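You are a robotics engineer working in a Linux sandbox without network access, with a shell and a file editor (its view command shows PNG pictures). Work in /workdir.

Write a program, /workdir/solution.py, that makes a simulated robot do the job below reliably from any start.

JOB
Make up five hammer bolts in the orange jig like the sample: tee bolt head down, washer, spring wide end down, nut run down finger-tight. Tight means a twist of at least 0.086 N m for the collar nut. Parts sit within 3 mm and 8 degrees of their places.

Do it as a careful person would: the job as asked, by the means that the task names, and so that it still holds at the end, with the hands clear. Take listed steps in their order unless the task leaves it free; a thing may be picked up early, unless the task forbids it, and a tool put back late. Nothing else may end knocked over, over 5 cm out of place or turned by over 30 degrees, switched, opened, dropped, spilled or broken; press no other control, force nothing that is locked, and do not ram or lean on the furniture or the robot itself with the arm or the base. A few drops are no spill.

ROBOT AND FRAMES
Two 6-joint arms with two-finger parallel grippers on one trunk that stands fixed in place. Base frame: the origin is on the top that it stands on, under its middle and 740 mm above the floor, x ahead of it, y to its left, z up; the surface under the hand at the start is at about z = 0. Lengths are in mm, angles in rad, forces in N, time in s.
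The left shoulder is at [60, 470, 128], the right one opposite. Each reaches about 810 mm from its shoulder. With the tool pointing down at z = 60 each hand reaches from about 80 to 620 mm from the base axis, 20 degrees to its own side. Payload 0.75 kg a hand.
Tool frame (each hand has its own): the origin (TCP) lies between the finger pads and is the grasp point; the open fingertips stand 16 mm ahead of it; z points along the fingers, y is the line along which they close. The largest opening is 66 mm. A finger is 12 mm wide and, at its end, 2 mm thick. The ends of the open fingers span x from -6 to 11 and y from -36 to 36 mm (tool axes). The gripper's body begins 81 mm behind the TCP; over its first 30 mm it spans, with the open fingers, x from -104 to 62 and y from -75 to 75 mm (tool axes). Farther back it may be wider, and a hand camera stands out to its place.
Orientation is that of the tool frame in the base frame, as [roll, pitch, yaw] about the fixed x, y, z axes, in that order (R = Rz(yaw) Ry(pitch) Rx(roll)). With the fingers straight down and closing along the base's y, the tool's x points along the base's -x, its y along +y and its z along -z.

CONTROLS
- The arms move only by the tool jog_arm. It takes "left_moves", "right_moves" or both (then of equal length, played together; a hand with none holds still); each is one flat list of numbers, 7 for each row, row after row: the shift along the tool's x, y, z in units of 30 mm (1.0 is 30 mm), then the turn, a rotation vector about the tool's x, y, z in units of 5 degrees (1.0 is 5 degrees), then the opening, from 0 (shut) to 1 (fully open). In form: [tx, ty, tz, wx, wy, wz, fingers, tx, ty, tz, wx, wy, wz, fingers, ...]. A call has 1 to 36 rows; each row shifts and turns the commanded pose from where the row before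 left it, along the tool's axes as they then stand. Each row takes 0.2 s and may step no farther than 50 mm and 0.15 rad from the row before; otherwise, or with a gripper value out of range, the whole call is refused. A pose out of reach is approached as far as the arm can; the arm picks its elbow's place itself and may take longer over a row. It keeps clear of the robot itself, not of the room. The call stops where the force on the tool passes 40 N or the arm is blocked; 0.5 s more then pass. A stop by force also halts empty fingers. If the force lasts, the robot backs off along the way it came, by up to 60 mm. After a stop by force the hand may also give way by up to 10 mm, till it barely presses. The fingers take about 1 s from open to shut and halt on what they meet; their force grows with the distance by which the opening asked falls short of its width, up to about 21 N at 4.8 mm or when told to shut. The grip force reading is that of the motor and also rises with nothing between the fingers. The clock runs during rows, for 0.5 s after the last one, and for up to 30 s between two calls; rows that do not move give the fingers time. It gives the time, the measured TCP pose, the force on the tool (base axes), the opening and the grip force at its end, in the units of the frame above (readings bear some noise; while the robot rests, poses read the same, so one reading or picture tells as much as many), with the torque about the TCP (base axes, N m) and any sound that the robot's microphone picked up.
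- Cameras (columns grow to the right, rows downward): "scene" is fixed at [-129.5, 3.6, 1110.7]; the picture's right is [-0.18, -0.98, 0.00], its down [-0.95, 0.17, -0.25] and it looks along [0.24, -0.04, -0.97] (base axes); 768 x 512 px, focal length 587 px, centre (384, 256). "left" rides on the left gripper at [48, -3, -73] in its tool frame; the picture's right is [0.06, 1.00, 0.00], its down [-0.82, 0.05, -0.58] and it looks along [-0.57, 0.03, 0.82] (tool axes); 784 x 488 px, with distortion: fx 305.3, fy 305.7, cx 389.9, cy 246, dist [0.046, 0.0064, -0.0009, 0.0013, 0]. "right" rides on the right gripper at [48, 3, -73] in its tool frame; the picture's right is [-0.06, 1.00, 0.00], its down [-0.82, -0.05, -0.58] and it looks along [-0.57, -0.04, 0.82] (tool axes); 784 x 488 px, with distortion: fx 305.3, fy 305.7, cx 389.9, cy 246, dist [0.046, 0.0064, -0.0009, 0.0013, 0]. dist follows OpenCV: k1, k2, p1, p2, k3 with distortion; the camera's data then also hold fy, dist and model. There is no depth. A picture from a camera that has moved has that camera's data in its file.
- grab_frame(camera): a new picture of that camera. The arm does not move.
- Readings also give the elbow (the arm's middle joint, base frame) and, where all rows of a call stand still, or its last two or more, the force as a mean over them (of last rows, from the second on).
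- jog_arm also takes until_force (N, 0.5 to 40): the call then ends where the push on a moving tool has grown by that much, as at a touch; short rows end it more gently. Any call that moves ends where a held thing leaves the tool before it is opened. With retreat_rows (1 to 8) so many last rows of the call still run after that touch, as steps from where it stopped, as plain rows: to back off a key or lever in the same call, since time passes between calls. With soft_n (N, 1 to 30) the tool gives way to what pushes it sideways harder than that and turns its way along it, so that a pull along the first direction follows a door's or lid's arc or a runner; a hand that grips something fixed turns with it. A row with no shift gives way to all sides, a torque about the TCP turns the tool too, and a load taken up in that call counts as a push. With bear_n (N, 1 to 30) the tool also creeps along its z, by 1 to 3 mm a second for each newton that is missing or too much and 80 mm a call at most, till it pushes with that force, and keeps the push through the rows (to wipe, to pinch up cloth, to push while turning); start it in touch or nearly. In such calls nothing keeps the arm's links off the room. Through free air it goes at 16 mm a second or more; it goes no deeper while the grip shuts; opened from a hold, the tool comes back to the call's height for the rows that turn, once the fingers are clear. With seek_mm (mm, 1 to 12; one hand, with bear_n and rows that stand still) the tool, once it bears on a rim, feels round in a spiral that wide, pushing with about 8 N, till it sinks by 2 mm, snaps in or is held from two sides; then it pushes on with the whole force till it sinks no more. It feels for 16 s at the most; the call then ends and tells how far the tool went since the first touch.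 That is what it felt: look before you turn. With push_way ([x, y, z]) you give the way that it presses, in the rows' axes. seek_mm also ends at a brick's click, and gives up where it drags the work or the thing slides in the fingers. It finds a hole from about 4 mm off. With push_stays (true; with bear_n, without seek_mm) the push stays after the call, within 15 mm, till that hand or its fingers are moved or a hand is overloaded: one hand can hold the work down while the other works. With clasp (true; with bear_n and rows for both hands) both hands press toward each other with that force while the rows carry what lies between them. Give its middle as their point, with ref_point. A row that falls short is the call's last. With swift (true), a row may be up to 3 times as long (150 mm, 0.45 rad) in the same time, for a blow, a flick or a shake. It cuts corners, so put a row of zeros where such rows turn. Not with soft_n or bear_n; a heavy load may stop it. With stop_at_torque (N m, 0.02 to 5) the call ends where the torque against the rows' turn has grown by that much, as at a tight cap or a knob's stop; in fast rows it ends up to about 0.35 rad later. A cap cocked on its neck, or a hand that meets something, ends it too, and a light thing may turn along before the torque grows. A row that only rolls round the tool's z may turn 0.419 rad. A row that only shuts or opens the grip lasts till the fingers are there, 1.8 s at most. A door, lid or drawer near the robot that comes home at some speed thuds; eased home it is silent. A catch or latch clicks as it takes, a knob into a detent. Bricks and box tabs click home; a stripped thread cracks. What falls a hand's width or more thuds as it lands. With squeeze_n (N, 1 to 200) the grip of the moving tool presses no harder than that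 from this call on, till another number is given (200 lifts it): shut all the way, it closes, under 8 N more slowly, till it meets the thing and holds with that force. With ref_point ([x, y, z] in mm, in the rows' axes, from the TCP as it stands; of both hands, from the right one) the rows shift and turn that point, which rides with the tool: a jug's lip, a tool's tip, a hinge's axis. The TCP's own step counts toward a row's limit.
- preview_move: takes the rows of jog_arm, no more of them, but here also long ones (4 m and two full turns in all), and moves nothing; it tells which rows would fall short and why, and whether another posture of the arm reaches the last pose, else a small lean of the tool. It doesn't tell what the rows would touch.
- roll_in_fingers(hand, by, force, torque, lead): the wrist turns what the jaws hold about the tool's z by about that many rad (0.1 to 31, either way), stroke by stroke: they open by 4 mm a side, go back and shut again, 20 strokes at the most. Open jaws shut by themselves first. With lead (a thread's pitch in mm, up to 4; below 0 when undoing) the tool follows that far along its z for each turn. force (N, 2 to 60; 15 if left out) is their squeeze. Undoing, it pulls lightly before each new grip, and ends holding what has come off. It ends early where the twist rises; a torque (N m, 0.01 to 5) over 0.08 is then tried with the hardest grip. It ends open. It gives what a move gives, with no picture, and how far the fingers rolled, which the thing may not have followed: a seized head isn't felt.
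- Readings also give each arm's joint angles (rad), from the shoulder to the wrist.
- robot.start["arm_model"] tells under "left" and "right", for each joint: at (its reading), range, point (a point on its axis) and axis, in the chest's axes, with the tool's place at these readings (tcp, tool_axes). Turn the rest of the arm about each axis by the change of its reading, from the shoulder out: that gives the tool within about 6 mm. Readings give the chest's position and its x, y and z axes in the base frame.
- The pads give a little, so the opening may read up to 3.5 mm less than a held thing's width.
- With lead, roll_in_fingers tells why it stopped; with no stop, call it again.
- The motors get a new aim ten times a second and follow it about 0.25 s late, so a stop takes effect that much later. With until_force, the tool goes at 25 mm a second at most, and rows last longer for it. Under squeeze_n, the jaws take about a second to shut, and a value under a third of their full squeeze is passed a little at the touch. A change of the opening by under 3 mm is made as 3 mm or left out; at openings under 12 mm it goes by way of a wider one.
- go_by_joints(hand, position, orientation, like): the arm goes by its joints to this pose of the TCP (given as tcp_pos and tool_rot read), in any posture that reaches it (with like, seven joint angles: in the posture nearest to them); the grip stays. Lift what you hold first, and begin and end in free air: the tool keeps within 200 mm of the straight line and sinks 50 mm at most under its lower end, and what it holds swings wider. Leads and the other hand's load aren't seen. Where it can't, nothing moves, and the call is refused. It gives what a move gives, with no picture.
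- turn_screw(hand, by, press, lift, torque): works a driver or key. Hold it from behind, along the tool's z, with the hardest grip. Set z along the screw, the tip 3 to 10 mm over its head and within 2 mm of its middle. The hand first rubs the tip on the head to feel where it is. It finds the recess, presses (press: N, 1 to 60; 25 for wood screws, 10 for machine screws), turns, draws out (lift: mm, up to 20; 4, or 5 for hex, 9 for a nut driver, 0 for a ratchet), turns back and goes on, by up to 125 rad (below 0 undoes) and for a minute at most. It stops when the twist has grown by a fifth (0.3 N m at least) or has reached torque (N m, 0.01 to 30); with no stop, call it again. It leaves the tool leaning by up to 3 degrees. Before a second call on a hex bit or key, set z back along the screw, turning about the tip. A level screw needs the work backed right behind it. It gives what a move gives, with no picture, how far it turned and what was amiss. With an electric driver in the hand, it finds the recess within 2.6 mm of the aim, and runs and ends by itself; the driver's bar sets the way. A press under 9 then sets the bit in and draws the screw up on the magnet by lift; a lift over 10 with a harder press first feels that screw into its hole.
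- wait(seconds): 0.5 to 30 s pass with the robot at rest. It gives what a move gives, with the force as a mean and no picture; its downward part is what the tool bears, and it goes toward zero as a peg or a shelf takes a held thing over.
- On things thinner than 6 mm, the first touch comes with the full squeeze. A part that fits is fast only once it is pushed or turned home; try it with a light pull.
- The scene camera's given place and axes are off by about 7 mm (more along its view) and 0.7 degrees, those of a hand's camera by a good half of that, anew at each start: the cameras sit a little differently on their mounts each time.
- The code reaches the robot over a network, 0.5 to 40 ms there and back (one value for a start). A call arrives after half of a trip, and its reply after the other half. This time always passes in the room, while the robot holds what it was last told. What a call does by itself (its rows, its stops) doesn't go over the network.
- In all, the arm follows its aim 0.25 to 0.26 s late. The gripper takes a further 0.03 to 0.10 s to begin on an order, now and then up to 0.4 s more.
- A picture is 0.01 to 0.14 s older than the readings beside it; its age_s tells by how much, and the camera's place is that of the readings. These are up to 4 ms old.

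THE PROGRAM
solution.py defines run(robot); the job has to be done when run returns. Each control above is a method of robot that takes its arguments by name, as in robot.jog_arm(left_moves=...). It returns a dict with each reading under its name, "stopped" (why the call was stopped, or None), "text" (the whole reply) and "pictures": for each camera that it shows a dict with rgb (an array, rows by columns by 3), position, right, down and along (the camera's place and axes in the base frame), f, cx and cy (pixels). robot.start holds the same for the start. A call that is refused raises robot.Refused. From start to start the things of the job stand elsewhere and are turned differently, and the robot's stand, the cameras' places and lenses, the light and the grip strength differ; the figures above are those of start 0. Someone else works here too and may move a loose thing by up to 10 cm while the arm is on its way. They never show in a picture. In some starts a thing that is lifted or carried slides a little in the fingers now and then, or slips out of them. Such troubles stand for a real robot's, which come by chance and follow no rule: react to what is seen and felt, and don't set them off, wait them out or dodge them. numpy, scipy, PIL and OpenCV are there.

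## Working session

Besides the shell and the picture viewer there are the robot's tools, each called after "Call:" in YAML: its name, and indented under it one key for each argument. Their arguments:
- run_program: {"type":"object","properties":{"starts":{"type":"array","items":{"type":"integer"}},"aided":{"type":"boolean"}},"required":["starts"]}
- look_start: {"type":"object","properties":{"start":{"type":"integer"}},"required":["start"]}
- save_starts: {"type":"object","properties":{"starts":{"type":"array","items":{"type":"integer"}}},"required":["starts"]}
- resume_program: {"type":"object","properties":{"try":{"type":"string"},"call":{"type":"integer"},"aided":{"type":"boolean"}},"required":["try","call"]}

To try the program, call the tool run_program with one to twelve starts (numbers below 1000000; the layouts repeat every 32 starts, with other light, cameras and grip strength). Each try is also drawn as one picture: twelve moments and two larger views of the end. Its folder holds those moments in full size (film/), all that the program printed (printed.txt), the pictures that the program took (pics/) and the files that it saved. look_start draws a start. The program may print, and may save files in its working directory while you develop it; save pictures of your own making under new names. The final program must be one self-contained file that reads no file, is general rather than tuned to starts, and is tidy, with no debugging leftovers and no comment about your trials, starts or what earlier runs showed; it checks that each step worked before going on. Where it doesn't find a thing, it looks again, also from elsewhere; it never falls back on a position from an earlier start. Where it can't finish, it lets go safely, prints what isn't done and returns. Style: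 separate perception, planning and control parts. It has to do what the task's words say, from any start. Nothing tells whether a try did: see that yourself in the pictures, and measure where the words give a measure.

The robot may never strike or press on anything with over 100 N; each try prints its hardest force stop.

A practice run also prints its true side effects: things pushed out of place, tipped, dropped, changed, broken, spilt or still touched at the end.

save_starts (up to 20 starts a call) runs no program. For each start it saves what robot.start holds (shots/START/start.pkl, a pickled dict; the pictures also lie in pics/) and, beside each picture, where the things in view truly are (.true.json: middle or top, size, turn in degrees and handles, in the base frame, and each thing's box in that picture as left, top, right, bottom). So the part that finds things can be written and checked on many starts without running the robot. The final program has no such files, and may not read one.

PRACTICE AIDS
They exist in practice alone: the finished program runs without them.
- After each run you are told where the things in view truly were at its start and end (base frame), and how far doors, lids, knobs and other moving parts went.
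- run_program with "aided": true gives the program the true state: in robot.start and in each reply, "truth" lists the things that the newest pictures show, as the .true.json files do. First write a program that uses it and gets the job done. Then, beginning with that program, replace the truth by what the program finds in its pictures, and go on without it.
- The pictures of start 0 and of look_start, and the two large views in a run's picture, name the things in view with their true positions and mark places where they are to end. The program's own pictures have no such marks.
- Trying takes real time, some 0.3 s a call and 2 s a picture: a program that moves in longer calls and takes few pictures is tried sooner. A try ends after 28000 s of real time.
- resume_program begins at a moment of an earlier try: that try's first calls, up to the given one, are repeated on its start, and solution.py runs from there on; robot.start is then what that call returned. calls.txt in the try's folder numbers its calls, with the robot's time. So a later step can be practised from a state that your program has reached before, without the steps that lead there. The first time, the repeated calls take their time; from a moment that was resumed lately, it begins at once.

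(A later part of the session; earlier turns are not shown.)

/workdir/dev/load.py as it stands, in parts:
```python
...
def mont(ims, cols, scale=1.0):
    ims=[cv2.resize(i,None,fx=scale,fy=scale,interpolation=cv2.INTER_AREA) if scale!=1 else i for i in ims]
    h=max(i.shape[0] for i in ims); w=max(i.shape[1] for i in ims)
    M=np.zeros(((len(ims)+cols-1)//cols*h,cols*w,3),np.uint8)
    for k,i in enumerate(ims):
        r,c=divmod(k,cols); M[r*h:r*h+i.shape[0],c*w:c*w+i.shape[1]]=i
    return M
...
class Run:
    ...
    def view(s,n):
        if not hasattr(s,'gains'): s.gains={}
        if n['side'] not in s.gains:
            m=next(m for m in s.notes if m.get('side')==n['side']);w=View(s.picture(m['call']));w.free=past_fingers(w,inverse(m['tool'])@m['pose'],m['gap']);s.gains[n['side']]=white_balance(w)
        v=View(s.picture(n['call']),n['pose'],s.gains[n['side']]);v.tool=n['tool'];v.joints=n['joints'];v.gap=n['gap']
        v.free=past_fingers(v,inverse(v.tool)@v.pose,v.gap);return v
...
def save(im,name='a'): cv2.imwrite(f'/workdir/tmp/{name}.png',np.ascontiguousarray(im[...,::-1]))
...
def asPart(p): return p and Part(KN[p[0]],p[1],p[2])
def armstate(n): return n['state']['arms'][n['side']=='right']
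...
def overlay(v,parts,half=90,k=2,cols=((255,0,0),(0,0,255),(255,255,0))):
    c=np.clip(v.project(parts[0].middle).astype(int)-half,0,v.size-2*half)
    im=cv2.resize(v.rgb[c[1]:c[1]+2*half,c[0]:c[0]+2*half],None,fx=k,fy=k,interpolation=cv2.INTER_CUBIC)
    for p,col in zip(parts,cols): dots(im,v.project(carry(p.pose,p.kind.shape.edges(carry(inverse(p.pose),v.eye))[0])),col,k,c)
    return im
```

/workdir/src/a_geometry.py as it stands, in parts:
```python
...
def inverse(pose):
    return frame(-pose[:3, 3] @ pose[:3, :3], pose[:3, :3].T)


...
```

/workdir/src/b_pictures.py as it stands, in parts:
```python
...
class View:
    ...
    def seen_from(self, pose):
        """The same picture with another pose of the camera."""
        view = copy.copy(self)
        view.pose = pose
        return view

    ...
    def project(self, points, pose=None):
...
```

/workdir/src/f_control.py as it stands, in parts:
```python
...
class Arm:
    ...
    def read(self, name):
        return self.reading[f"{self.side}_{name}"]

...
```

```bash
cd /workdir && cat src/e_planning.py src/e_zmoves.py src/f_control.py
```

```text
# =============================================================================
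# Planning: reach, clearance and paths
# =============================================================================

FULL_OPENING = 66.0
FINGERTIP = 16.0
WRIST_BEHIND = 200.0
WRIST_REACH = 598.0
ELBOW_OUTWARD = 36.0
HAND_OUTWARD = 105.0
SIGHT_LINE = np.array([-np.sin(9 * DEGREE), 0, np.cos(9 * DEGREE)])


def upright(heading):
    """The tool's rotation with the fingers down and the camera looking toward the heading."""
    return turn(heading * Z) @ POINTING_DOWN


def joints_at(model, pose):
    """The joint angles for a world pose in the elbow-up posture, or None.

    The elbow may not swing out beside the robot's foot, where a wall can stand."""
    chain = model.chain
    wrist = carry(inverse(model.base) @ pose, -WRIST_BEHIND * Z) - chain.shoulder
    if not 130 < length(wrist) < WRIST_REACH:
        return None
    waist, fold = bearing(wrist), 2 * np.arccos(length(wrist) / (WRIST_REACH + 10))
    shoulder, elbow = np.arctan2(length(wrist[:2]), wrist[2]) - fold / 2 - 0.2, fold + 0.2
    roll = wrapped(bearing(-pose[:3, 0] @ model.base[:3, :3]) - waist)
    sense = np.sign(chain.axes[0, 2])
    seed = np.array([sense * waist, shoulder, elbow, 0, np.pi - shoulder - elbow, -sense * roll])
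    joints = model.joints_for(pose, seed)
    if joints is None:
        return None
    joints[5] = wrapped(joints[5])
    inside = (joints > chain.limits[:, 0] + 0.05).all() and (joints < chain.limits[:, 1] - 0.05).all()
    tucked = abs(chain.elbow(joints)[1]) < abs(chain.shoulder[1]) + ELBOW_OUTWARD
    return joints if inside and tucked and abs(joints[3]) < 1.3 and joints[4] > 0.25 else None


def joint_path(model, start, pose, pace):
    """Joint angles, row by row, that swing the tool round the shoulder to the pose, or None."""
    goal = joints_at(model, pose)
    if goal is None:
        return None
    ends = np.array([model.tool(start)[:3, 3], pose[:3, 3]]) - model.shoulder
    radii, angles = length(ends[:, :2]), np.unwrap(np.arctan2(ends[:, 1], ends[:, 0]))
    way = length([np.diff(radii)[0], radii.max() * np.diff(angles)[0], np.diff(ends[:, 2])[0]])
    twist = abs(goal - start)[[0, 3, 5]].sum() + abs((goal - start)[[1, 2, 4]].sum())
    count = int(np.ceil(1.3 * max(way / pace, twist / 0.11, 0.1)))
    path = []
    for share in np.arange(1, count + 1) / count:
        share -= 0.3 * np.sin(2 * np.pi * share) / (2 * np.pi)
        mix = np.array([1 - share, share])
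        seed = mix @ [start, goal]
        position = model.shoulder + mix @ radii * toward(mix @ angles) + mix @ ends[:, 2] * Z
        joints = model.joints_for(frame(position, model.tool(seed)[:3, :3]), seed)
        path.append(seed if joints is None else joints)
    return path


def finger_balls(opening):
    rows = []
    for up, thick in ((0, 3), (8, 6), (18, 10), (30, 15), (42, 20), (55, 28), (70, 42)):
        across = np.linspace(-6 - 0.15 * up, 9 + 0.22 * up, 3)
        rows += [[x, side * (opening / 2 + y), FINGERTIP - up, up / 14]
                 for x in across for y in (0, thick) for side in (-1, 1)]
    return np.array(rows)


def body_balls():
    grid = list(itertools.product(np.linspace(-98, 56, 8), np.linspace(-69, 69, 7)))
    rim = [(x, y) for x, y in grid if x in (-98, 56) or abs(y) == 69]
    camera = [[x, y, -68, 10] for x in (40, 58) for y in (-16, 16)]
    return np.array([[x, y, -84, 9] for x, y in grid] + [[x, y, -150, 9] for x, y in rim] + camera)


def hand_balls(opening, held=None):
    """Balls (x, y, z, radius) in the tool frame that outline the hand and what it holds."""
    balls = [finger_balls(opening), body_balls()]
    if held is not None:
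        corners = carry(held.pose, held.kind.shape.corners[::2])
        balls.append(np.c_[corners, np.zeros(len(corners))])
    return np.vstack(balls)


def robot_blocks(models):
    """The camera mast and the arms' feet."""
    mast = np.mean([model.base[:3, 3] for model in models], axis=0)
    blocks = [post(mast, 55, 80), post(mast - 10 * X, 36, 1000)]
    for model in models:
        blocks += [post(model.shoulder, 108, 20), post(model.shoulder, 68, 85), post(model.shoulder, 48, 200),
                   post(model.shoulder - 130 * X, 70, 75)]
    return blocks


class Space:
    """The free space among a set of obstacles, for one arm."""

    def __init__(self, model, blocks):
        self.model, self.blocks = model, np.array(blocks)

    def clearance(self, pose, balls):
        """How far the balls stay from the obstacles and from the side of the bench."""
        points = carry(pose, balls[:, :3])
        extents = points @ FACES.T
        near = self.blocks[(extents.min(0) - self.blocks).max(1) < 45]
        apart = (extents[:, None] - near).max(2).min(1, initial=45)
        sideways = abs(carry(inverse(self.model.base), points)[:, 1]) - abs(self.model.chain.shoulder[1])
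        return (np.minimum(apart, HAND_OUTWARD - sideways) - balls[:, 3]).min()

    def admits(self, pose, balls, margin):
        above_table = (carry(pose, balls[:, :3])[:, 2] - balls[:, 3]).min()
        return min(above_table, self.clearance(pose, balls)) >= margin and joints_at(self.model, pose) is not None

    def raised(self, pose, height):
        """The pose at that height, moved toward or from the shoulder until the arm can take it."""
        outward = unit((pose[:3, 3] - self.model.shoulder) * [1, 1, 0])
        for shift in sorted(range(-120, 161, 20), key=abs):
            moved = shifted(pose, shift * outward + max(0.0, height - pose[2, 3]) * Z)
            if joints_at(self.model, moved) is not None:
                return moved
        return None

    def route(self, start, goal, balls, pace):
        """The joint path to the goal at the lowest height that is clear, or None."""
        begin = self.model.tool(start)
        margin = min(12.0, self.clearance(begin, balls) - 1.5, self.clearance(goal, balls) - 1.5)
        outward = unit((begin[:3, 3] + goal[:3, 3] - 2 * self.model.shoulder) * [1, 1, 0])
        between = frame(self.model.shoulder * [1, 1, 0] + 330 * outward, upright(bearing(outward)))
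        for detour, height in itertools.product((False, True), (0, 95, 120, 150, 185, 230)):
            stops = [begin, between, goal] if detour else [begin, goal]
            stops = [self.raised(stop, height) for stop in stops if stop[2, 3] < height - 5] + [goal]
            path = self.through(start, stops, pace)
            if path and all(self.passes(joints, balls, margin) for joints in path):
                return path
        return None

    def through(self, start, stops, pace):
        path = [start]
        for stop in stops:
            leg = None if stop is None else joint_path(self.model, path[-1], stop, pace)
            if leg is None:
                return None
            path += leg + leg[-1:]
        return path[1:-1]

    def passes(self, joints, balls, margin):
        chain = self.model.chain
        tucked = abs(chain.elbow(joints)[1]) < abs(chain.shoulder[1]) + ELBOW_OUTWARD + 10
        return tucked and self.clearance(self.model.tool(joints), balls) >= margin

    def viewpoint(self, target, distance, rotation):
        """A tool pose that has the target in the picture's free strip, leaning if it must, or None."""
        across = np.cross(unit((target - self.model.shoulder) * [1, 1, 0]), Z)
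        aim = self.model.seat[:3, 3] + distance * SIGHT_LINE
        for lean in (0, 0.12, -0.12, 0.25, -0.25, 0.38, -0.38, 0.5, -0.5, 0.62, 0.75):
            leaned = turn(lean * across) @ rotation
            pose = frame(target - leaned @ aim, leaned)
            if self.admits(pose, hand_balls(FULL_OPENING), 12):
                return pose
        return None


# =============================================================================
# Planning: how to take a part and how to set it down
# =============================================================================

PAD_MIDDLE = 2.0
SLACK = 16.0
BOLT_TIP = BOLT.seat + BOLT.height
CRUISE = BOLT_TIP + 12
FINGERTIPS = finger_balls(0)[:12]
ALL_ROUND = np.arange(12) * np.pi / 6
LEANS = np.array([0, 8, -8, 16, -16, 25, -25, 35, -35, 45, -45, 55, -55]) * DEGREE


@dataclass
class Move:
    """A part, and the tool's poses when it takes it and when it lets it go."""

    part: Part
    grasp: np.ndarray
    release: np.ndarray

    @property
    def held(self):
        """The part in the tool frame."""
        return Part(self.part.kind, inverse(self.grasp) @ self.part.pose)

    def adapted(self, part):
        """The same move for the part as it has been seen since, or None if that differs too much."""
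        old, shift = self.part, part.middle - self.part.middle
        axis, period = (2, 2 * np.pi) if old.lying else (0, old.kind.period if old.kind in (BOLT, NUT) else 1e-9)
        swing = wrapped(bearing(part.pose[:3, axis]) - bearing(old.pose[:3, axis]), period)
        if part.kind is not old.kind or abs(part.tilt - old.tilt) > 0.3 or length(shift) > 7 or abs(swing) > 0.55:
            return None
        return Move(part, frame(part.middle, turn(swing * Z)) @ shifted(self.grasp, -old.middle), self.release)


def lean_of(pose):
    return np.arccos(np.clip(-pose[2, 2], -1, 1))


def lowest(pose, balls):
    return (carry(pose, balls[:, :3])[:, 2] - balls[:, 3]).min()


def above(pose, held=None):
    """The pose straight over this one from which the hand can move off."""
    return shifted(pose, max(20.0, CRUISE - lowest(pose, hand_balls(0, held))) * Z)


def leaning(heading, lean):
    return turn(heading * Z) @ turn(lean * Y) @ POINTING_DOWN


def heading_of(pose):
    return bearing(np.cross(pose[:3, 1], Z))


def grasps(part, ground):
    """The tool's poses with the pads well on the part and the fingertips clear of the ground."""
    kind = part.kind
    if part.lying:
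        headings = bearing(part.pose[:3, 2]) + np.array([0, np.pi])
    else:
        headings = bearing(part.pose[:3, 0]) + (ALL_ROUND[::2] if kind is NUT else ALL_ROUND)
    for heading, lean in itertools.product(headings, LEANS):
        rotation = leaning(heading, lean)
        pad = [0.0 if kind is NUT else PAD_MIDDLE, 0, FINGERTIP - kind.bite]
        pose = frame(carry(part.pose, part.grip * Z) - rotation @ pad, rotation)
        yield shifted(pose, max(0.0, ground + 0.4 - lowest(pose, FINGERTIPS)) * Z)


def standing_lean(held):
    """The tool's lean at which the held part stands upright."""
    return np.arctan2(held.pose[0, 2], -held.pose[2, 2])


def seated(held, rotation, pocket):
    """The tool's pose at which the held part sits over the pocket, with about that rotation."""
    if held.kind is not NUT:
        axis = rotation @ held.pose[:3, 2]
        rotation = turn(np.cross(axis, Z)) @ rotation
    if held.kind is BOLT:
        rotation = turn(wrapped(np.pi / 2 - bearing(rotation @ held.pose[:3, 0]), np.pi) * Z) @ rotation
    return frame(pocket + held.kind.seat * Z - rotation @ held.pose[:3, 3], rotation)


def onto_pocket(held, pocket):
    """The tool's poses that seat an upright part over the pocket."""
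    lean = standing_lean(held)
    if abs(lean) < (0.03 if held.kind is NUT else 0.3):
        for heading in (0, np.pi) if held.kind is BOLT else ALL_ROUND:
            yield 0.0, seated(held, leaning(heading, lean), pocket)


def lowered(held, rotation, spot):
    """The tool's pose that has the held part over the spot and as low as the hand allows."""
    pose = frame(spot - rotation @ held.middle, rotation)
    balls = hand_balls(0)
    low = min(carry(pose @ held.pose, held.kind.shape.corners)[:, 2].min(),
              lowest(pose, FINGERTIPS), lowest(pose, balls[len(FINGERTIPS):]) - 4)
    return shifted(pose, (0.5 - low) * Z)


def onto_table(held, spot):
    """The tool's poses that stand the part on the spot, or bring it nearer to standing; with costs."""
    standing = standing_lean(held)
    tilts = [(0, 0), (held.kind.rights_from, 6)] + [(95 * DEGREE, 30)] * int(abs(standing) > 2)
    for tilt, cost in tilts if abs(standing) > 0.9 else tilts[:1]:
        lean = standing - np.sign(standing) * tilt
        if abs(lean) < LEANS.max() + 0.02:
            pose = lowered(held, leaning(0, lean), 0 * Z)
            fall = Part(held.kind, pose @ held.pose).floor
            for heading in ALL_ROUND:
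                yield cost + fall / 2, frame(spot, turn(heading * Z)) @ pose


def strain(model, pose):
    """How awkward a pose is for the arm: leaning, and looking back at the shoulder."""
    twist = wrapped(heading_of(pose) - bearing(pose[:3, 3] - model.shoulder))
    return (lean_of(pose) / (12 * DEGREE)) ** 2 + (twist / (100 * DEGREE)) ** 2


def approachable(space, pose, opening, margin, held):
    """Whether the hand can come straight down to the pose and go straight up from it."""
    balls, top = hand_balls(opening), above(pose, held)
    return (joints_at(space.model, top) is not None and joints_at(space.model, pose) is not None
            and lowest(pose, balls[len(FINGERTIPS):]) > 2
            and all(space.clearance(shifted(pose, rise * Z), balls) >= margin
                    for rise in np.linspace(0, top[2, 3] - pose[2, 3], 4)))


def plan_move(space, part, ground, releases):
    """The easiest move that takes the part and lets it go at one of releases(held), or None."""
    options = []
    for grasp in grasps(part, ground):
        if joints_at(space.model, grasp) is not None:
            options += [(cost + strain(space.model, grasp) + strain(space.model, release), Move(part, grasp, release))
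                        for cost, release in releases(Move(part, grasp, grasp).held)]
    options.sort(key=lambda option: option[0])
    known = {}

    def works(pose, margin, held):
        key = (margin, np.round(pose * [50, 50, 50, 0.5]).astype(int).tobytes())
        if key not in known:
            known[key] = approachable(space, pose, part.width + SLACK, margin, held)
        return known[key]

    for margin, (_, move) in itertools.product((7.0, 2.0), options):
        if works(move.release, margin, move.held) and works(move.grasp, margin, move.held):
            return move
    return None


def free_spots(models, obstacles, near):
    """Free places on the table, first those that lie nearest to both arms and to a place."""
    grid = np.stack(np.meshgrid(np.arange(-240, 150, 20.0), np.arange(-400, 400, 25.0), [0]), -1).reshape(-1, 3)
    room = np.min([outside(obstacle, grid) for obstacle in obstacles], axis=0)
    reach = np.max([length((grid - model.shoulder)[:, :2]) for model in models], axis=0)
    cost = reach + 0.05 * length(grid - near) - np.minimum(room, 75)
    chosen = []
    for spot in grid[np.argsort(cost)][room[np.argsort(cost)] > 45]:
        if all(length(spot - other) > 45 for other in chosen):
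            chosen.append(spot)
    return chosen[:10]


# =============================================================================
# Control: one arm
# =============================================================================

class Setback(Exception):
    """A step did not work out."""


class Arm:
    """Moves one arm to poses in the world frame and looks through its camera."""

    DEAD_BAND = np.array([2.7, 14.5, 5.0, 1.0, 3.0, 4.5]) * 1e-3
    ROWS_PER_CALL = 36

    def __init__(self, robot, side):
        self.robot, self.side, self.reading = robot, side, robot.start
        self.outward = 1 if side == "left" else -1
        self.chain = Chain(robot.start["arm_model"][side], robot.start["chest position"])
        self.model = Calibration(self.chain, inverse(self.read_pose) @ View(robot.start["pictures"][side]).given)
        self.command = self.read_pose
        self.opening = self.fingers = FULL_OPENING
        self.held = None
        self.gains = None
        self.sag = np.array([0.7, 6.5, 1.0, -3.0, -1.0, 2.5]) * 1e-3

    def read(self, name):
        return self.reading[f"{self.side}_{name}"]

    @property
    def read_pose(self):
        return frame(self.read("tcp_pos"), Rotation.from_euler("xyz", self.read("tool_rot")).as_matrix())

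    @property
    def joints(self):
        return self.chain.sharpen(np.array(self.read("joint angles"))[Chain.MOVING], self.read_pose)

    @property
    def pose(self):
        return self.model.tool(self.joints)

    @property
    def gap(self):
        return self.read("gripper_width")

    @property
    def twist(self):
        """The torque against a clockwise roll of the hand, with the wrist's friction."""
        return -np.dot(self.read("torque"), self.read_pose[:3, 2])

    def check_grip(self):
        if self.held and self.gap < 6:
            name, self.held = self.held.kind.name, None
            raise Setback(f"a {name} slipped out of the fingers")

    def look(self, tag=None):
        """A picture, placed in the world, with the joints and the tool's pose at that moment."""
        view = View(self.robot.grab_frame(camera=self.side)["pictures"][self.side])
        view.joints = self.joints
        view.free = past_fingers(view, self.model.seat, self.gap)
        if self.gains is None:
            self.gains = np.float32(white_balance(view))
        view.gains = self.gains
        return self.place(view)

    def place(self, view):
        view.tool = self.model.tool(view.joints)
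        view.pose = view.tool @ self.model.seat
        return view

    def rows(self, commands):
        """The rows for these commanded poses, none too long; the fingers move first."""
        rows = [np.zeros(6)] if self.opening != self.fingers else []
        for command in commands:
            step = difference(inverse(self.command) @ command, np.eye(4))
            most = 0.41 if length(step[:5]) < 1e-7 else 0.145
            count = int(max(length(step[:3]) / 48, length(step[3:]) / most)) + 1
            origin = self.command
            for share in np.arange(1, count + 1) / count:
                pose = origin @ nudged(np.eye(4), share * step)
                rows.append(difference(inverse(self.command) @ pose, np.eye(4)))
                self.command = pose
        self.fingers = self.opening
        return [[*row[:3] / 30, *row[3:] / (5 * DEGREE), self.opening / FULL_OPENING] for row in rows]

    def jog(self, commands, **options):
        """Plays commanded poses, one a row. Returns why the arm stopped short, or None."""
        rows = np.round(self.rows(commands), 6)
        for first in range(0, len(rows), self.ROWS_PER_CALL):
            moves = {f"{self.side}_moves": rows[first:first + self.ROWS_PER_CALL].ravel().tolist()}
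            self.reading = self.robot.jog_arm(**moves, **options)
            if self.reading["stopped"]:
                self.command = self.read_pose
                return self.reading["stopped"]
        return None

    def restart(self):
        """Makes the commanded pose known again, in free air."""
        joints = self.joints - self.sag
        self.command = self.chain.pose(joints)
        self.reading = self.robot.go_by_joints(
            hand=self.side, position=self.command[:3, 3].tolist(), like=np.insert(joints, 2, 0).tolist(),
            orientation=Rotation.from_matrix(self.command[:3, :3]).as_euler("xyz").tolist())

    def follow(self, path, free=True, **options):
        """Leads the joints along a path, commanding ahead of it by their friction and sag."""
        path = np.array(path)
        ways = np.clip(np.diff(path, axis=0, prepend=[self.joints]) / 7e-4, -1, 1)
        if len(path) > 2:
            ways[-1] = np.clip((path[-1] - path[-3]) / 7e-4, -1, 1)
        aims = list(path - self.sag + ways * self.DEAD_BAND)
        aims += [aims[-1], path[-1] - self.sag] if free else []
        stop = self.jog([self.chain.pose(aim) for aim in aims], **options)
        self.check_grip()
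        if free and not stop:
            self.sag += 0.4 * np.clip(self.joints - path[-1], -0.01, 0.01)
        return stop

    def go(self, pose, pace=12, **options):
        """Moves the short way to a pose nearby."""
        path = joint_path(self.model, self.joints, pose, pace)
        if path is None:
            raise Setback(f"a pose is beyond the {self.side} arm's reach")
        return self.follow(path, **options)

    def travel(self, pose, blocks):
        """Moves to a pose through free air, past the obstacles."""
        balls = hand_balls(max(self.gap, self.opening), self.held)
        for _ in range(2):
            path = Space(self.model, blocks).route(self.joints, pose, balls, pace=20 if self.held else 28)
            if path is None:
                raise Setback(f"the {self.side} arm finds no clear way")
            if self.follow(path):
                self.restart()
            if length(difference(pose, self.pose)[:3]) < 10:
                return
            self.restart()
        raise Setback(f"the {self.side} arm was stopped on its way")

    def settle(self, pose, across=0.6, upright=1.0, tries=6):
        """Corrects the pose until the tool stands within so many millimetres of it."""
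        for _ in range(tries):
            miss = difference(pose, self.pose)
            if length(miss[:2]) < across and abs(miss[2]) < upright and length(miss[3:]) < 0.8 * DEGREE:
                return True
            joints = self.model.joints_for(pose, self.joints)
            if joints is None or self.follow([joints]):
                break
        return False

    def roll(self, angle, pace=0.4, **options):
        """Turns the hand about its own axis."""
        count = int(np.ceil(abs(angle) / pace))
        shares = np.arange(1, count + 1) / count
        return self.jog([self.command @ frame(rotation=turn(share * angle * Z)) for share in shares], **options)

    def set_opening(self, opening):
        self.opening = opening
        self.jog([self.command])
        return self.gap
```

```bash
cd /workdir && cat src/g_bench.py src/h_handling.py src/i_job.py; cat dev/devtail.py dev/load.py dev/state.py tmp/base.py
```

```text
# =============================================================================
# Control: getting to know the bench
# =============================================================================

# Views of the jig: distance along it, range, heading, lean along it and lean across it.
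CALIBRATION_VIEWS = ((90, 260, -0.35, 0, 0), (110, 210, 0.35, 0, 0), (90, 240, 0, -0.45, 0),
                     (110, 210, -0.3, 0, -0.3), (100, 220, 0, 0, 0.35), (120, 200, -1.1, 0, 0),
                     (120, 220, -2.0, -0.2, 0), (100, 210, -2.9, 0, 0), (150, 300, -1.2, -0.6, 0),
                     (40, 190, 0, 0, 0))


class Bench:
    """Both arms and what is known of the things round them."""

    def __init__(self, robot):
        self.robot = robot
        self.arms = [Arm(robot, "left"), Arm(robot, "right")]
        self.fixtures = None
        self.loose = []
        self.stacks = [[] for _ in POCKETS]
        self.active = None

    def obstacles(self, without=None):
        """All that stands on the bench, but for one part and the pegs or rails round it."""
        parts = [part for part in self.loose + sum(self.stacks, []) if part is not without]
        racks = [np.r_[rack[:-1], RACK_PLATE] if without and outside(rack, without.middle) < 0 else rack
                 for rack in self.fixtures.racks]
        return (robot_blocks([arm.model for arm in self.arms]) + racks + self.fixtures.stands
                + [obstacle for part in parts for obstacle in blocks_of(part)])

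    def blocks(self, arm):
        """The obstacles for travel; a bolt may have been stood anywhere."""
        anywhere = post(arm.model.shoulder, 900, BOLT.height)
        return [anywhere] + (self.obstacles() if self.fixtures else robot_blocks([arm.model]))

    def space(self, arm):
        return Space(arm.model, self.blocks(arm))

    def park(self, arm):
        arm.travel(arm.model.base @ frame([290, arm.outward * 440, 210], upright(0)), self.blocks(arm))

    def use(self, arm):
        """Gives the bench to this arm."""
        if self.active not in (None, arm):
            self.park(self.active)
        self.active = arm

    def view_of(self, arm, target, distance, rotation):
        """A picture of the target, or None if the camera can't be taken there."""
        pose = self.space(arm).viewpoint(target, distance, rotation)
        if pose is None:
            return None
        self.use(arm)
        arm.travel(pose, self.blocks(arm))
        return arm.look()

    def sight_jig(self, arm, view):
        """Improves the arm's calibration by the jig in this picture."""
        doubt = arm.model.doubt(view.joints, np.clip(view.eye, -JIG_HALF[1], JIG_HALF[1]) * Y)
        empty = [pocket for pocket, stack in zip(POCKETS, self.stacks) if not stack]
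        found = fit_jig(view, empty, 2.5 * doubt * view.focal[0] / view.eye[2] + 6)
        if found:
            arm.model.add(view.joints, *found)
            arm.place(view)
        return bool(found)

    def sight_fingers(self, arm, view, reach):
        found = fit_fingers(view, arm.model.seat, arm.gap, reach)
        if found:
            arm.model.add(None, *found)
            view.free = past_fingers(view, arm.model.seat, arm.gap)
            arm.place(view)
        return bool(found)

    def find_jig(self, arm, guesses):
        """Looks at the guesses (poses in the base frame) until the whole jig is in one picture."""
        guesses = list(guesses)
        for _ in range(12):
            if not guesses:
                break
            arm.model.anchor(guesses.pop(0))
            view = self.view_of(arm, arm.outward * 70 * Y, 340, upright(0))
            if view is None or not self.sight_fingers(arm, view, 10):
                continue
            view.pose = inverse(arm.model.base) @ view.pose
            patch = orange_patch(view)
            if patch is None:
                continue
            if patch[1] < 1.7 * JIG_HALF[1]:
                guesses.insert(1 if length(difference(patch[0], inverse(arm.model.base))[:3]) < 25 else 0, patch[0])
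                continue
            arm.model.anchor(patch[0])
            if self.sight_fingers(arm, view, 10) and self.sight_jig(arm, view):
                return
        raise Setback("the jig was not found")

    def calibrate(self):
        for arm in self.arms:
            arm.restart()
            self.park(arm)
        patch = orange_patch(View(self.robot.grab_frame(camera="scene")["pictures"]["scene"]))
        guesses = ([patch[0]] if patch else []) + [frame([x, 0, 0]) for x in (300, 200, 400, 250, 350)]
        for arm in self.arms:
            self.use(arm)
            self.find_jig(arm, guesses)
            guesses.insert(0, inverse(arm.model.base))
            sightings = 0
            for index, (along, distance, heading, lean_along, lean_across) in enumerate(CALIBRATION_VIEWS):
                rotation = turn([arm.outward * lean_along, lean_across, 0]) @ upright(arm.outward * heading)
                view = self.view_of(arm, arm.outward * along * Y, distance, rotation)
                sightings += view is not None and self.sight_jig(arm, view)
                if view is not None and index < 3:
                    self.sight_fingers(arm, view, 0)
            if sightings < 5:
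                raise Setback(f"the {arm.side} camera sees too little of the jig")

    def sweep(self, arm, heading=0.0):
        """Pictures that cover the arm's half of the bench."""
        base = arm.model.base
        for x, lean in ((-20, 0.3), (90, 0.15), (200, 0), (310, 0), (420, 0), (530, -0.15)):
            rotation = base[:3, :3] @ turn(lean * Y) @ upright(heading)
            view = self.view_of(arm, carry(base, [x, arm.outward * 240, 0]), 330, rotation)
            if view is not None:
                yield view

    def may_hold_parts(self, place):
        """Whether a loose part can lie at this place of the bench."""
        x, y, _ = carry(inverse(self.arms[0].model.base), place)
        robot = robot_blocks([arm.model for arm in self.arms])
        return (-70 < x < 660 and abs(y) < 560 and not self.fixtures.holds_sample(place)
                and all(outside(obstacle, place) > 0 for obstacle in robot)
                and all(length((place - pocket)[:2]) > 30 for pocket, stack in zip(POCKETS, self.stacks) if stack))

    def survey(self):
        """Looks over the whole bench for the loose parts."""
        arms = sorted(self.arms, key=lambda arm: arm is not self.active)
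        views = [view for arm in arms for view in self.sweep(arm)]
        self.fixtures = self.fixtures or find_fixtures(views)
        self.loose = find_parts(views, self.fixtures, self.may_hold_parts)


# =============================================================================
# Control: handling the parts
# =============================================================================

LEAD = 1.75
STROKE = 5 * np.pi / 3
NUT_PERCH = BOLT_TIP - 3.2
NUT_GRIP = FINGERTIP + 4.8
FINGER_TIGHT = 0.21


class Hands(Bench):
    """Takes parts up, sets them down and runs nuts down, and checks each of these steps."""

    def sight_loose(self, view, part):
        """Brings a loose part up to date by a close picture, or strikes it off."""
        self.loose.remove(part)
        found = identify(view, view.project(part.middle), self.fixtures)[0]
        note("loose", found.kind.name, found.score, found.middle - part.middle, found.floor)
        if found.score < CLEAR:
            raise Setback(f"a {part.kind.name} is not where it was seen")
        self.loose = [other for other in self.loose if length(other.middle - found.middle) > 15] + [found]
        return found

    def sight_held(self, arm, view):
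        found = find_held(view, arm.model.seat, arm.held)
        note("held", found.score, difference(found.pose, arm.held.pose) * [1, 1, 1, 57, 57, 57])
        if found.score > FAINT:
            arm.held = found

    def close_on(self, arm, part):
        """Shuts the fingers on a part that lies between them."""
        if not -4.5 < arm.set_opening(0) - part.width < 1.5:
            raise Setback(f"the fingers did not close on the {part.kind.name}")
        held = Part(part.kind, inverse(arm.pose) @ part.pose)
        arm.held = Part(part.kind, shifted(held.pose, -held.middle[1] * Y))

    def let_go(self, arm):
        """Opens the fingers. Returns the part where it was let go."""
        part, arm.held = Part(arm.held.kind, arm.pose @ arm.held.pose), None
        arm.set_opening(min(FULL_OPENING, arm.gap + SLACK))
        return part

    def rise(self, arm):
        arm.go(above(arm.pose, arm.held))

    def take(self, arm, move):
        """Picks the part up. Returns False if it lies otherwise than planned."""
        self.use(arm)
        arm.opening = FULL_OPENING
        arm.travel(above(move.grasp), self.blocks(arm))
        move = move.adapted(self.sight_loose(arm.look("hover"), move.part))
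        if move is None:
            return False
        arm.opening = move.part.width + SLACK
        if arm.go(shifted(move.grasp, 4 * Z)):
            raise Setback(f"the hand met something over a {move.part.kind.name}")
        arm.settle(move.grasp, upright=0.8)
        known = move.part
        part = fitted([arm.look("low")], known.kind, known.pose)
        note("low", part.score, part.middle - known.middle, difference(move.grasp, arm.pose)[:3])
        self.loose.remove(known)
        move = move.adapted(part)
        if part.score < 0.6 * known.score or move is None:
            raise Setback(f"the {part.kind.name} has gone from between the fingers")
        arm.settle(move.grasp, across=1.0 if part.kind is NUT else 1.6, upright=2.0)
        self.close_on(arm, part)
        self.rise(arm)
        return True

    def stand_aside(self, arm, release):
        """Sets the held part down on the table, and looks how it has come to rest."""
        arm.travel(above(release, arm.held), self.blocks(arm))
        spot = carry(release, arm.held.middle) * [1, 1, 0]
        self.sight_held(arm, arm.look("aside"))
        release = lowered(arm.held, release[:3, :3], spot)
        arm.go(shifted(release, 4 * Z), pace=9)
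        arm.settle(release, across=2.0)
        part = self.let_go(arm)
        self.loose.append(part)
        self.rise(arm)
        self.sight_loose(arm.look("stood"), part)

    def line_up(self, arm, release, pocket, height):
        """Brings the held part over the pocket, its underside at that height.

        Returns the tool's pose that seats it."""
        self.sight_jig(arm, view := arm.look("over"))
        self.sight_held(arm, view)
        kind = arm.held.kind
        release = seated(arm.held, release[:3, :3], pocket)
        if Part(kind, release @ arm.held.pose).tilt > 5 * DEGREE or kind is NUT and length(arm.held.middle[:2]) > 2.2:
            raise Setback(f"the {kind.name} has slid in the fingers")
        entry = shifted(release, (height - kind.seat) * Z)
        arm.go(entry)
        arm.settle(entry, upright=1.5, tries=8)
        note("entry", difference(arm.pose, entry)[:3])
        return release

    def put_on(self, arm, release, index):
        """Puts the held bolt into a pocket, or the held washer or spring over the bolt there."""
        kind, pocket, stack = arm.held.kind, POCKETS[index], self.stacks[index]
        arm.travel(above(release, arm.held), self.blocks(arm))
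        release = self.line_up(arm, release, pocket, (BOLT_TIP if stack else JIG_TOP) + 4)
        release = shifted(release, max(0.8, JIG_TOP + 1 - lowest(release, FINGERTIPS)) * Z)
        stop = arm.go(shifted(release, 2 * Z), pace=6)
        arm.settle(release, across=0.8 if stack else 1.5, upright=1.2, tries=4)
        note("down", difference(arm.pose, release)[:3], stop)
        if stop or arm.pose[2, 3] - release[2, 3] > 5:
            raise Setback(f"the {kind.name} does not go down")
        for _ in range(3):
            guess = self.let_go(arm).pose
            guess = frame([*guess[:2, 3], kind.seat], turn(bearing(guess[:3, 0]) * Z))
            part = find_seated(arm.look("seated"), kind, guess, stack)
            off = part.pose[:3, 3] - pocket - kind.seat * Z
            note("seated", part.score, off, part.tilt / DEGREE)
            if part.score < FAINT or abs(off[2]) > 3 or length(off[:2]) > 6 or part.tilt > 7 * DEGREE:
                raise Setback(f"the {kind.name} is not seen in its seat")
            if length(off[:2]) < 1.5 or kind is BOLT:
                break
            arm.settle(shifted(release, off * [1, 1, 0]), across=1.2, upright=1.2)
            self.close_on(arm, part)
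            arm.settle(shifted(arm.pose, Z - off * [1, 1, 0]), across=0.5, upright=1.2)
        else:
            self.let_go(arm)
        stack.append(part)
        self.rise(arm)

    def start_nut(self, arm, release, index):
        """Sets the held nut on the bolt's tip, with the wrist wound back for a whole stroke."""
        arm.travel(above(release, arm.held), self.blocks(arm))
        arm.roll(-STROKE / 2 - arm.joints[5])
        arm.check_grip()
        release = self.line_up(arm, frame(rotation=upright(heading_of(arm.pose))), POCKETS[index], BOLT_TIP + 3)
        pressed = shifted(release, (NUT_PERCH - 1.5 - NUT.seat) * Z)
        arm.go(pressed, pace=3)
        view = arm.look("pressed")
        self.sight_held(arm, view)
        note("pressed", difference(arm.pose, pressed)[:3], (view.tool @ arm.held.pose)[:3, 3] - POCKETS[index])

    def turn_nut(self, arm, pace):
        """One stroke. Returns how far the hand turned, and whether the nut is tight."""
        begin, gap = arm.joints[5], arm.gap
        stop = arm.roll(STROKE, pace, stop_at_torque=0.08)
        note("stroke", arm.joints[5] - begin, arm.twist, arm.gap - gap, arm.pose[2, 3], stop)
        for _ in range(8 if stop or arm.twist > 0.12 else 0):
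            if arm.twist > FINGER_TIGHT or arm.gap > gap + 0.7:
                return arm.joints[5] - begin, True
            arm.roll(0.05)
            note("step", arm.joints[5] - begin, arm.twist, arm.gap - gap)
        return arm.joints[5] - begin, False

    def run_down(self, arm, index):
        """Turns the nut on the bolt's tip down, stroke by stroke, until it is finger-tight."""
        pocket, stack = POCKETS[index], self.stacks[index]
        total = 0.0
        for _ in range(14):
            height = max(NUT.seat, NUT_PERCH - total / (2 * np.pi) * LEAD)
            turned, tight = self.turn_nut(arm, 0.4 if height > NUT.seat + 4 else 0.18)
            total += turned
            arm.held = None
            arm.set_opening(31)
            height = max(NUT.seat, NUT_PERCH - total / (2 * np.pi) * LEAD)
            guess = frame(pocket + height * Z, turn(heading_of(arm.pose) * Z))
            nut = find_seated(arm.look("turned"), NUT, guess, [])
            note("nut", total, nut.score, nut.pose[:3, 3] - pocket, height, nut.tilt / DEGREE, tight)
            if tight:
                break
            arm.roll(-np.pi / 3 * round((arm.joints[5] + STROKE / 2) / (np.pi / 3)))
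            arm.settle(frame(pocket + (height + NUT_GRIP) * Z, upright(heading_of(arm.pose))), upright=0.9)
            arm.set_opening(0)
        stack.append(nut)
        self.rise(arm)


# =============================================================================
# The job
# =============================================================================

class Job(Hands):
    """Decides which part goes where next, and gets over setbacks."""

    def wanting(self, kind):
        """The pockets in which a part of this kind comes next."""
        return [index for index, stack in enumerate(self.stacks) if len(stack) == KINDS.index(kind)]

    def candidates(self, kind):
        parts = sorted((part for part in self.loose if part.kind is kind), key=merit, reverse=True)
        return parts[:len(self.wanting(kind))]

    def plan(self, arm, part, releases):
        ground = max([0.0] + [top for top in (RACK_PLATE, JIG_TOP) if part.floor > top - 3])
        return plan_move(Space(arm.model, self.obstacles(part)), part, ground, releases)

    def nearest_arms(self, place):
        return sorted(self.arms, key=lambda arm: length(arm.model.shoulder - place))

    def direct(self, parts):
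        """An arm, a move and a pocket that bring one of the parts straight to its seat, or None."""
        for part in parts:
            for arm in self.nearest_arms(part.middle) if part.upright else []:
                for index in sorted(self.wanting(part.kind), key=lambda i: length(POCKETS[i] - arm.model.shoulder)):
                    move = self.plan(arm, part, lambda held: onto_pocket(held, POCKETS[index]))
                    if move:
                        return arm, move, index
        return None

    def spots(self, part):
        obstacles = self.obstacles(part) + [self.fixtures.jig]
        return free_spots([arm.model for arm in self.arms], obstacles, part.middle)

    def relay(self, parts):
        """An arm and a move that stand one of the parts where it can be taken better, or None."""
        for part in parts:
            for spot in self.spots(part):
                if part.upright and length((spot - part.middle)[:2]) < 30:
                    continue
                for arm in self.nearest_arms(part.middle):
                    move = self.plan(arm, part, lambda held: onto_table(held, spot))
                    if move:
                        return arm, move
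        return None

    def advance(self, kind):
        """Brings one part of this kind to its seat, or nearer to it."""
        parts = [part for part in self.candidates(kind) if part.score > CLEAR]
        if not parts:
            self.survey()
            parts = self.candidates(kind)
        if plan := self.direct(parts):
            arm, move, index = plan
            note("DIRECT", kind.name, arm.side, move.part.middle, index, lean_of(move.grasp) / DEGREE)
            if self.take(arm, move):
                if kind is NUT:
                    self.start_nut(arm, move.release, index)
                    self.run_down(arm, index)
                else:
                    self.put_on(arm, move.release, index)
        elif plan := self.relay(parts):
            arm, move = plan
            note("RELAY", kind.name, arm.side, move.part.middle, move.release[:3, 3], lean_of(move.grasp) / DEGREE)
            if self.take(arm, move):
                self.stand_aside(arm, move.release)
        else:
            self.loose = [part for part in self.loose if part not in parts]
            raise Setback(f"no {kind.name} is in sight and in reach")

    def recover(self):
        """Lifts the hand out, and stands on the table what it still holds."""
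        arm = self.active
        if not arm.held and arm.opening == 0:
            arm.set_opening(min(FULL_OPENING, arm.gap + SLACK))
        self.rise(arm)
        arm.restart()
        if arm.held:
            space = self.space(arm)
            options = [(cost + strain(arm.model, release), release)
                       for spot in self.spots(Part(arm.held.kind, arm.pose @ arm.held.pose))
                       for cost, release in onto_table(arm.held, spot)]
            space = Space(arm.model, self.obstacles())
            for _, release in sorted(options, key=lambda option: option[0]):
                if approachable(space, release, arm.gap + SLACK, 5, arm.held):
                    self.stand_aside(arm, release)
                    break

    def work(self):
        self.calibrate()
        self.survey()
        for kind in KINDS:
            setbacks = 0
            for _ in range(30):
                if not self.wanting(kind) or setbacks > 5:
                    break
                try:
                    self.advance(kind)
                except Setback as setback:
                    print(f"Setback: {setback}.")
                    setbacks += 1
                    self.recover()


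def run(robot):
    job = Job(robot)
    job.work()
    job.park(job.active)
    print([len(stack) for stack in job.stacks])


import pickle as _pickle, time as _time, copy as _copy, os as _os
exec(open('/workdir/dev/state.py').read())
_init = Bench.__init__
def _logged_init(self, robot):
    _init(self, robot); robot.bench = self
Bench.__init__ = _logged_init
class Logged:
    def __init__(s, robot):
        s._r = robot; s.start = robot.start; s.truth = None; s.Refused = robot.Refused; s.log = []; s.notes = []; s.lines = []; s.tag = None
    def __getattr__(s, name):
        def call(**k):
            o = getattr(s._r, name)(**k)
            lean = dict(o); lean['pictures'] = {c: {a: b for a, b in p.items() if a != 'rgb'} for c, p in (o.get('pictures') or {}).items()}
            s.log.append((name, k, lean))
            if 'truth' in o: s.truth = o['truth']
            extra = [l for l in o['text'].split('\n') if 'sound' in l or 'hear' in l]
            if extra or o.get('stopped') and 'stop_at_torque' not in k: note('!!', o.get('stopped'), *extra)
            return o
        return call
    def save(s):
        _pickle.dump((s.start, s.log, s.notes), open('log.pkl', 'wb')); open('notes.txt', 'w').write('\n'.join(s.lines) + '\n')
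def note(*a):
    f = lambda x: f'{x:.2f}' if isinstance(x, (float, np.floating)) else str(np.round(x, 1).tolist()).replace(',', '') if isinstance(x, np.ndarray) else str(x)
    _robot.lines.append(f'{len(_robot.log)} ' + ' '.join(f(x) for x in a if x is not None))
_print = print
def print(*a, **k):
    note('PRINT', *a); _print(*a, **k)
_look = Arm.look
def _logged_look(self, tag=None):
    v = _look(self)
    self.robot.notes.append(dict(call=len(self.robot.log), side=self.side, pose=v.pose, tool=v.tool, joints=v.joints, gap=self.gap, tag=tag or self.robot.tag, state=_copy.deepcopy(dump_state(self.robot.bench)), truth=self.robot.truth))
    return v
Arm.look = _logged_look
_run = run
def run(robot):
    global _robot
    _robot = r = Logged(robot); t = _time.process_time(); w = _time.time()
    try: _run(r)
    finally:
        print('calls', len(r.log), 'cpu', round(_time.process_time() - t), 'wall', round(_time.time() - w)); r.save()
import glob,pickle,sys,os
def source(): return ''.join(open(f).read() for f in sorted(glob.glob('/workdir/src/*.py')))
exec(compile(source(),'ALL','exec'))
np.set_printoptions(precision=2,suppress=True,linewidth=200)
def mont(ims, cols, scale=1.0):
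    ims=[cv2.resize(i,None,fx=scale,fy=scale,interpolation=cv2.INTER_AREA) if scale!=1 else i for i in ims]
    h=max(i.shape[0] for i in ims); w=max(i.shape[1] for i in ims)
    M=np.zeros(((len(ims)+cols-1)//cols*h,cols*w,3),np.uint8)
    for k,i in enumerate(ims):
        r,c=divmod(k,cols); M[r*h:r*h+i.shape[0],c*w:c*w+i.shape[1]]=i
    return M
def shot(s): return pickle.load(open(f'/workdir/shots/{s}/start.pkl','rb'))
def readpose(o,side): return frame(o[side+'_tcp_pos'],Rotation.from_euler('xyz',o[side+'_tool_rot']).as_matrix())
class Run:
    def __init__(s,name):
        s.dir=sorted(glob.glob(f'/workdir/runs/{name}*'),key=len)[0]
        s.start,s.log,s.notes=pickle.load(open(s.dir+'/log.pkl','rb'))
    def picture(s,call,cam=None):
        o=s.log[call-1][2]['pictures'];cam=cam or list(o)[0]
        k=sum(1 for e in s.log[:call] if cam in e[2]['pictures'])
        f=sorted(glob.glob(f'{s.dir}/pics/*_{cam}.png'),key=lambda f:int(f.split('/')[-1].split('_')[0]))[k]
        return dict(o[cam],rgb=cv2.imread(f)[...,::-1].copy())
    def view(s,n):
        if not hasattr(s,'gains'): s.gains={}
        if n['side'] not in s.gains:
            m=next(m for m in s.notes if m.get('side')==n['side']);w=View(s.picture(m['call']));w.free=past_fingers(w,inverse(m['tool'])@m['pose'],m['gap']);s.gains[n['side']]=white_balance(w)
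        v=View(s.picture(n['call']),n['pose'],s.gains[n['side']]);v.tool=n['tool'];v.joints=n['joints'];v.gap=n['gap']
        v.free=past_fingers(v,inverse(v.tool)@v.pose,v.gap);return v
def dots(im,px,col,k=1,off=(0,0)):
    for p in (np.reshape(px,(-1,2))-off+.5)*k-.5: cv2.circle(im,(int(p[0]*16),int(p[1]*16)),12,col,-1,cv2.LINE_AA,4)
def save(im,name='a'): cv2.imwrite(f'/workdir/tmp/{name}.png',np.ascontiguousarray(im[...,::-1]))
KN={k.name:k for k in KINDS}
def asPart(p): return p and Part(KN[p[0]],p[1],p[2])
def armstate(n): return n['state']['arms'][n['side']=='right']
def offset(R):
    w=np.array([t['centre'] for t in R.start['truth'] if t['name']=='wide washer' and abs(t['centre'][2]-20)<1]);return np.array([40,245,0])-w.min(0)*[1,1,0]
def truth_of(R,n,kind,p):
    T=[t for t in n['truth'] or [] if kind.name in t['name']]
    if T:
        t=min(T,key=lambda t:length(t['centre']+offset(R)-p));c=t['centre']+offset(R)
        if length(c-p)<25: return c,t['yaw'],t['tilt']
def overlay(v,parts,half=90,k=2,cols=((255,0,0),(0,0,255),(255,255,0))):
    c=np.clip(v.project(parts[0].middle).astype(int)-half,0,v.size-2*half)
    im=cv2.resize(v.rgb[c[1]:c[1]+2*half,c[0]:c[0]+2*half],None,fx=k,fy=k,interpolation=cv2.INTER_CUBIC)
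    for p,col in zip(parts,cols): dots(im,v.project(carry(p.pose,p.kind.shape.edges(carry(inverse(p.pose),v.eye))[0])),col,k,c)
    return im
def dump_state(b):
    P = lambda p: (p.kind.name, p.pose, p.score)
    return dict(arms=[dict(model={k: v for k, v in a.model.__dict__.items() if k != 'chain'}, sag=a.sag, command=a.command, gains=a.gains, opening=a.opening, held=a.held and P(a.held)) for a in b.arms],
                fixtures=b.fixtures and (b.fixtures.racks, b.fixtures.stands), loose=[P(p) for p in b.loose], stacks=[[P(p) for p in s] for s in b.stacks],
                active=b.active and b.active.side)
def load_state(b, d):
    K = {k.name: k for k in KINDS}; P = lambda p: Part(K[p[0]], p[1], p[2])
    for a, s in zip(b.arms, d['arms']):
        a.model.__dict__.update(s['model']); a.sag, a.command, a.gains, a.opening = s['sag'], s['command'], s['gains'], s['opening']
        a.fingers = a.opening; a.held = s.get('held') and P(s['held'])
        if a.side == d['active']: b.active = a
    b.fixtures = d['fixtures'] and Fixtures(*d['fixtures']); b.loose = [P(p) for p in d['loose']]; b.stacks = [[P(p) for p in s] for s in d['stacks']]
np.set_printoptions(precision=1, suppress=True, linewidth=200)
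def resumed(robot, name, call):
    import pickle, glob
    start, log, notes = pickle.load(open(glob.glob(f'/workdir/runs/{name}')[0] + '/log.pkl', 'rb'))
    now = robot.start; robot.start = start
    b = Bench(robot); n = [n for n in notes if n['call'] == call][0]; load_state(b, n['state'])
    last = [o for nm, k, o in log[:call] if 'clock' in o][-1]
    for a in b.arms: a.reading = last
    return b, n
def lag(arm): return difference(arm.command, arm.read_pose)[3:] @ arm.read_pose[:3, 2]
```

```bash
cd /workdir && cat tmp/t19.py; ls runs | tail -20; sed -n 1,60p runs/014_start3/notes.txt
```

```text
exec(open('/workdir/dev/load.py').read())
ims=[]
for nm in sys.argv[2:]:
  R=Run(nm)
  for n in R.notes:
    h=asPart(armstate(n)['held'])
    if n['tag'] in('over','aside') and h.kind.name==sys.argv[1]:
        v=R.view(n);seat=inverse(v.tool)@v.pose;w=v.seen_from(seat);still=fitted([w],h.kind,h.pose,GRIPPED);f=find_held(v,seat,h)
        t=truth_of(R,n,h.kind,carry(v.tool,h.middle))
        print(nm[4:],n['call'],'prior',round(likeness(w,h.kind.shape,h.pose),2),'still',round(still.score,2),(still.middle-h.middle).round(1),'found',round(f.score,2),(f.middle-h.middle).round(1),'true',t and ((carry(inverse(v.tool),t[0])-h.middle).round(1),t[2]))
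        ims.append(overlay(w,[h,f]))
save(mont(ims[:8],4,.9))
005_start0
006_start0
006_start1
006_start2
007_start0
008_start3
009_start10
009_start22
010_start10
010_start2
010_start20
010_start25
010_start30
010_start8
011_start0
012_start0
013_start0
014_start0
014_start1
014_start3
80 DIRECT bolt left [-260.6 153.8 26.4] 4 0.00
82 loose bolt 0.56 [0.7 0.8 -0.3] -0.11
87 low 0.55 [0.1 -0.3 0.2] [-0.3 0.1 0.3]
92 held 0.53 [-0.6 -0.1 2.6 0.7 1.4 -0.4]
95 entry [-0.1 0.3 -0.5]
97 down [0.2 -0.9 0.9]
99 seated 0.62 [-0.1 -1.8 -1.1] 0.62
100 DIRECT bolt left [-94.0 305.7 32.3] 3 0.00
102 loose bolt 0.67 [-0.4 -0.5 -0.2] 6.02
107 low 0.62 [0.2 -0.3 0.0] [-0.4 -0.1 -0.4]
111 held 0.55 [-5.1 0.7 6.7 -1.3 -14.2 4.2]
115 entry [-0.5 0.2 -1.3]
119 down [1.0 0.1 0.6]
121 seated 0.73 [1.2 -0.6 1.0] 0.78
122 DIRECT bolt left [-95.6 245.1 31.9] 2 0.00
124 loose bolt 0.67 [1.5 -0.4 0.1] 5.74
130 low 0.60 [-0.1 -0.0 0.3] [0.3 -0.1 0.4]
134 held 0.58 [-6.4 1.0 8.0 -2.1 -15.9 1.4]
134 PRINT Setback: a pose is beyond the left arm's reach.
138 held 0.58 [0.9 0.5 -2.0 -1.3 0.2 -0.6]
145 loose bolt 0.73 [-0.1 6.2 -0.4] 0.07
145 DIRECT bolt left [-180.6 32.0 26.2] 2 0.00
147 loose bolt 0.57 [0.2 -0.3 -0.1] 0.01
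152 low 0.50 [-0.2 -0.2 0.1] [0.1 -0.0 -0.2]
157 held 0.53 [-5.9 0.5 5.9 -1.1 -14.4 2.9]
157 PRINT Setback: a pose is beyond the left arm's reach.
161 held 0.53 [0.4 0.6 -1.0 -1.6 -0.0 -1.1]
167 loose bolt 0.67 [1.0 4.8 -1.9] -0.02
167 DIRECT bolt left [-179.2 29.5 26.2] 2 0.00
169 loose bolt 0.60 [-0.2 0.0 -0.0] 0.03
177 low 0.50 [0.0 -0.3 0.2] [0.0 0.1 1.2]
182 held 0.40 [-0.8 0.3 3.1 0.3 1.9 1.5]
187 entry [-0.4 0.1 -1.5]
192 down [0.4 -0.3 3.7]
194 seated 0.57 [0.6 -1.4 -1.2] 0.79
195 DIRECT bolt left [-35.1 335.2 32.0] 1 16.00
197 loose bolt 0.57 [0.7 -0.5 0.0] 5.92
201 low 0.52 [0.4 0.0 -0.1] [-0.2 0.1 -0.6]
208 held 0.50 [-0.0 0.4 1.4 0.1 1.1 -0.7]
216 entry [-0.1 -0.3 -0.4]
221 down [0.0 0.6 3.8]
223 seated 0.53 [1.1 -1.4 -0.5] 0.89
224 RELAY bolt left [-87.5 431.6 25.9] [-180.3 22.2 50.5] 8.00
227 loose bolt 0.64 [1.6 -1.3 -0.2] -0.40
233 low 0.54 [-0.1 0.2 0.4] [0.2 -0.2 -0.1]
238 held 0.43 [-1.8 -0.0 5.3 0.4 2.5 -0.3]
243 loose bolt 0.56 [0.6 -0.5 -1.0] -0.62
243 DIRECT bolt right [-179.6 24.1 25.5] 0 0.00
246 loose bolt 0.60 [1.1 2.1 0.2] -0.51
254 low 0.58 [-0.2 -0.1 0.0] [0.1 0.7 0.9]
259 held 0.44 [0.1 -0.2 0.6 -1.1 1.3 3.6]
265 entry [0.1 -0.2 -0.5]
268 down [0.5 0.2 0.5]
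270 seated 0.55 [0.8 0.1 0.5] 1.01
271 DIRECT washer left [39.5 304.8 19.3] 4 0.00
274 loose washer 0.87 [0.6 0.0 0.6] 17.81
279 low 0.78 [-0.0 0.1 0.0] [-0.2 -0.1 0.7]
283 held 0.71 [-0.7 0.2 1.1 -0.1 -0.5 -0.1]
285 entry [-0.0 -0.3 0.1]
288 down [0.5 -0.5 0.3]
```

```bash
cd /workdir && cat > tmp/t20.py <<'E'
exec(open('/workdir/dev/load.py').read())
ims=[]
R=Run('014_start3')
k=0
for n in R.notes:
    h=asPart(armstate(n)['held'])
    if n['tag'] in('over','aside') and h.kind.name==sys.argv[1]:
        v=R.view(n);seat=inverse(v.tool)@v.pose;w=v.seen_from(seat)
        if k in (0,1,3):
            ims.append(overlay(w,[h],half=75,k=3));
            c=np.clip(w.project(h.middle).astype(int)-75,0,v.size-150)
            ims.append(cv2.resize(v.rgb[c[1]:c[1]+150,c[0]:c[0]+150],None,fx=3,fy=3,interpolation=cv2.INTER_CUBIC))
        k+=1
save(mont(ims[0::2]+ims[1::2],3))
E
python3 tmp/t20.py bolt
```

```text
(no output)
```

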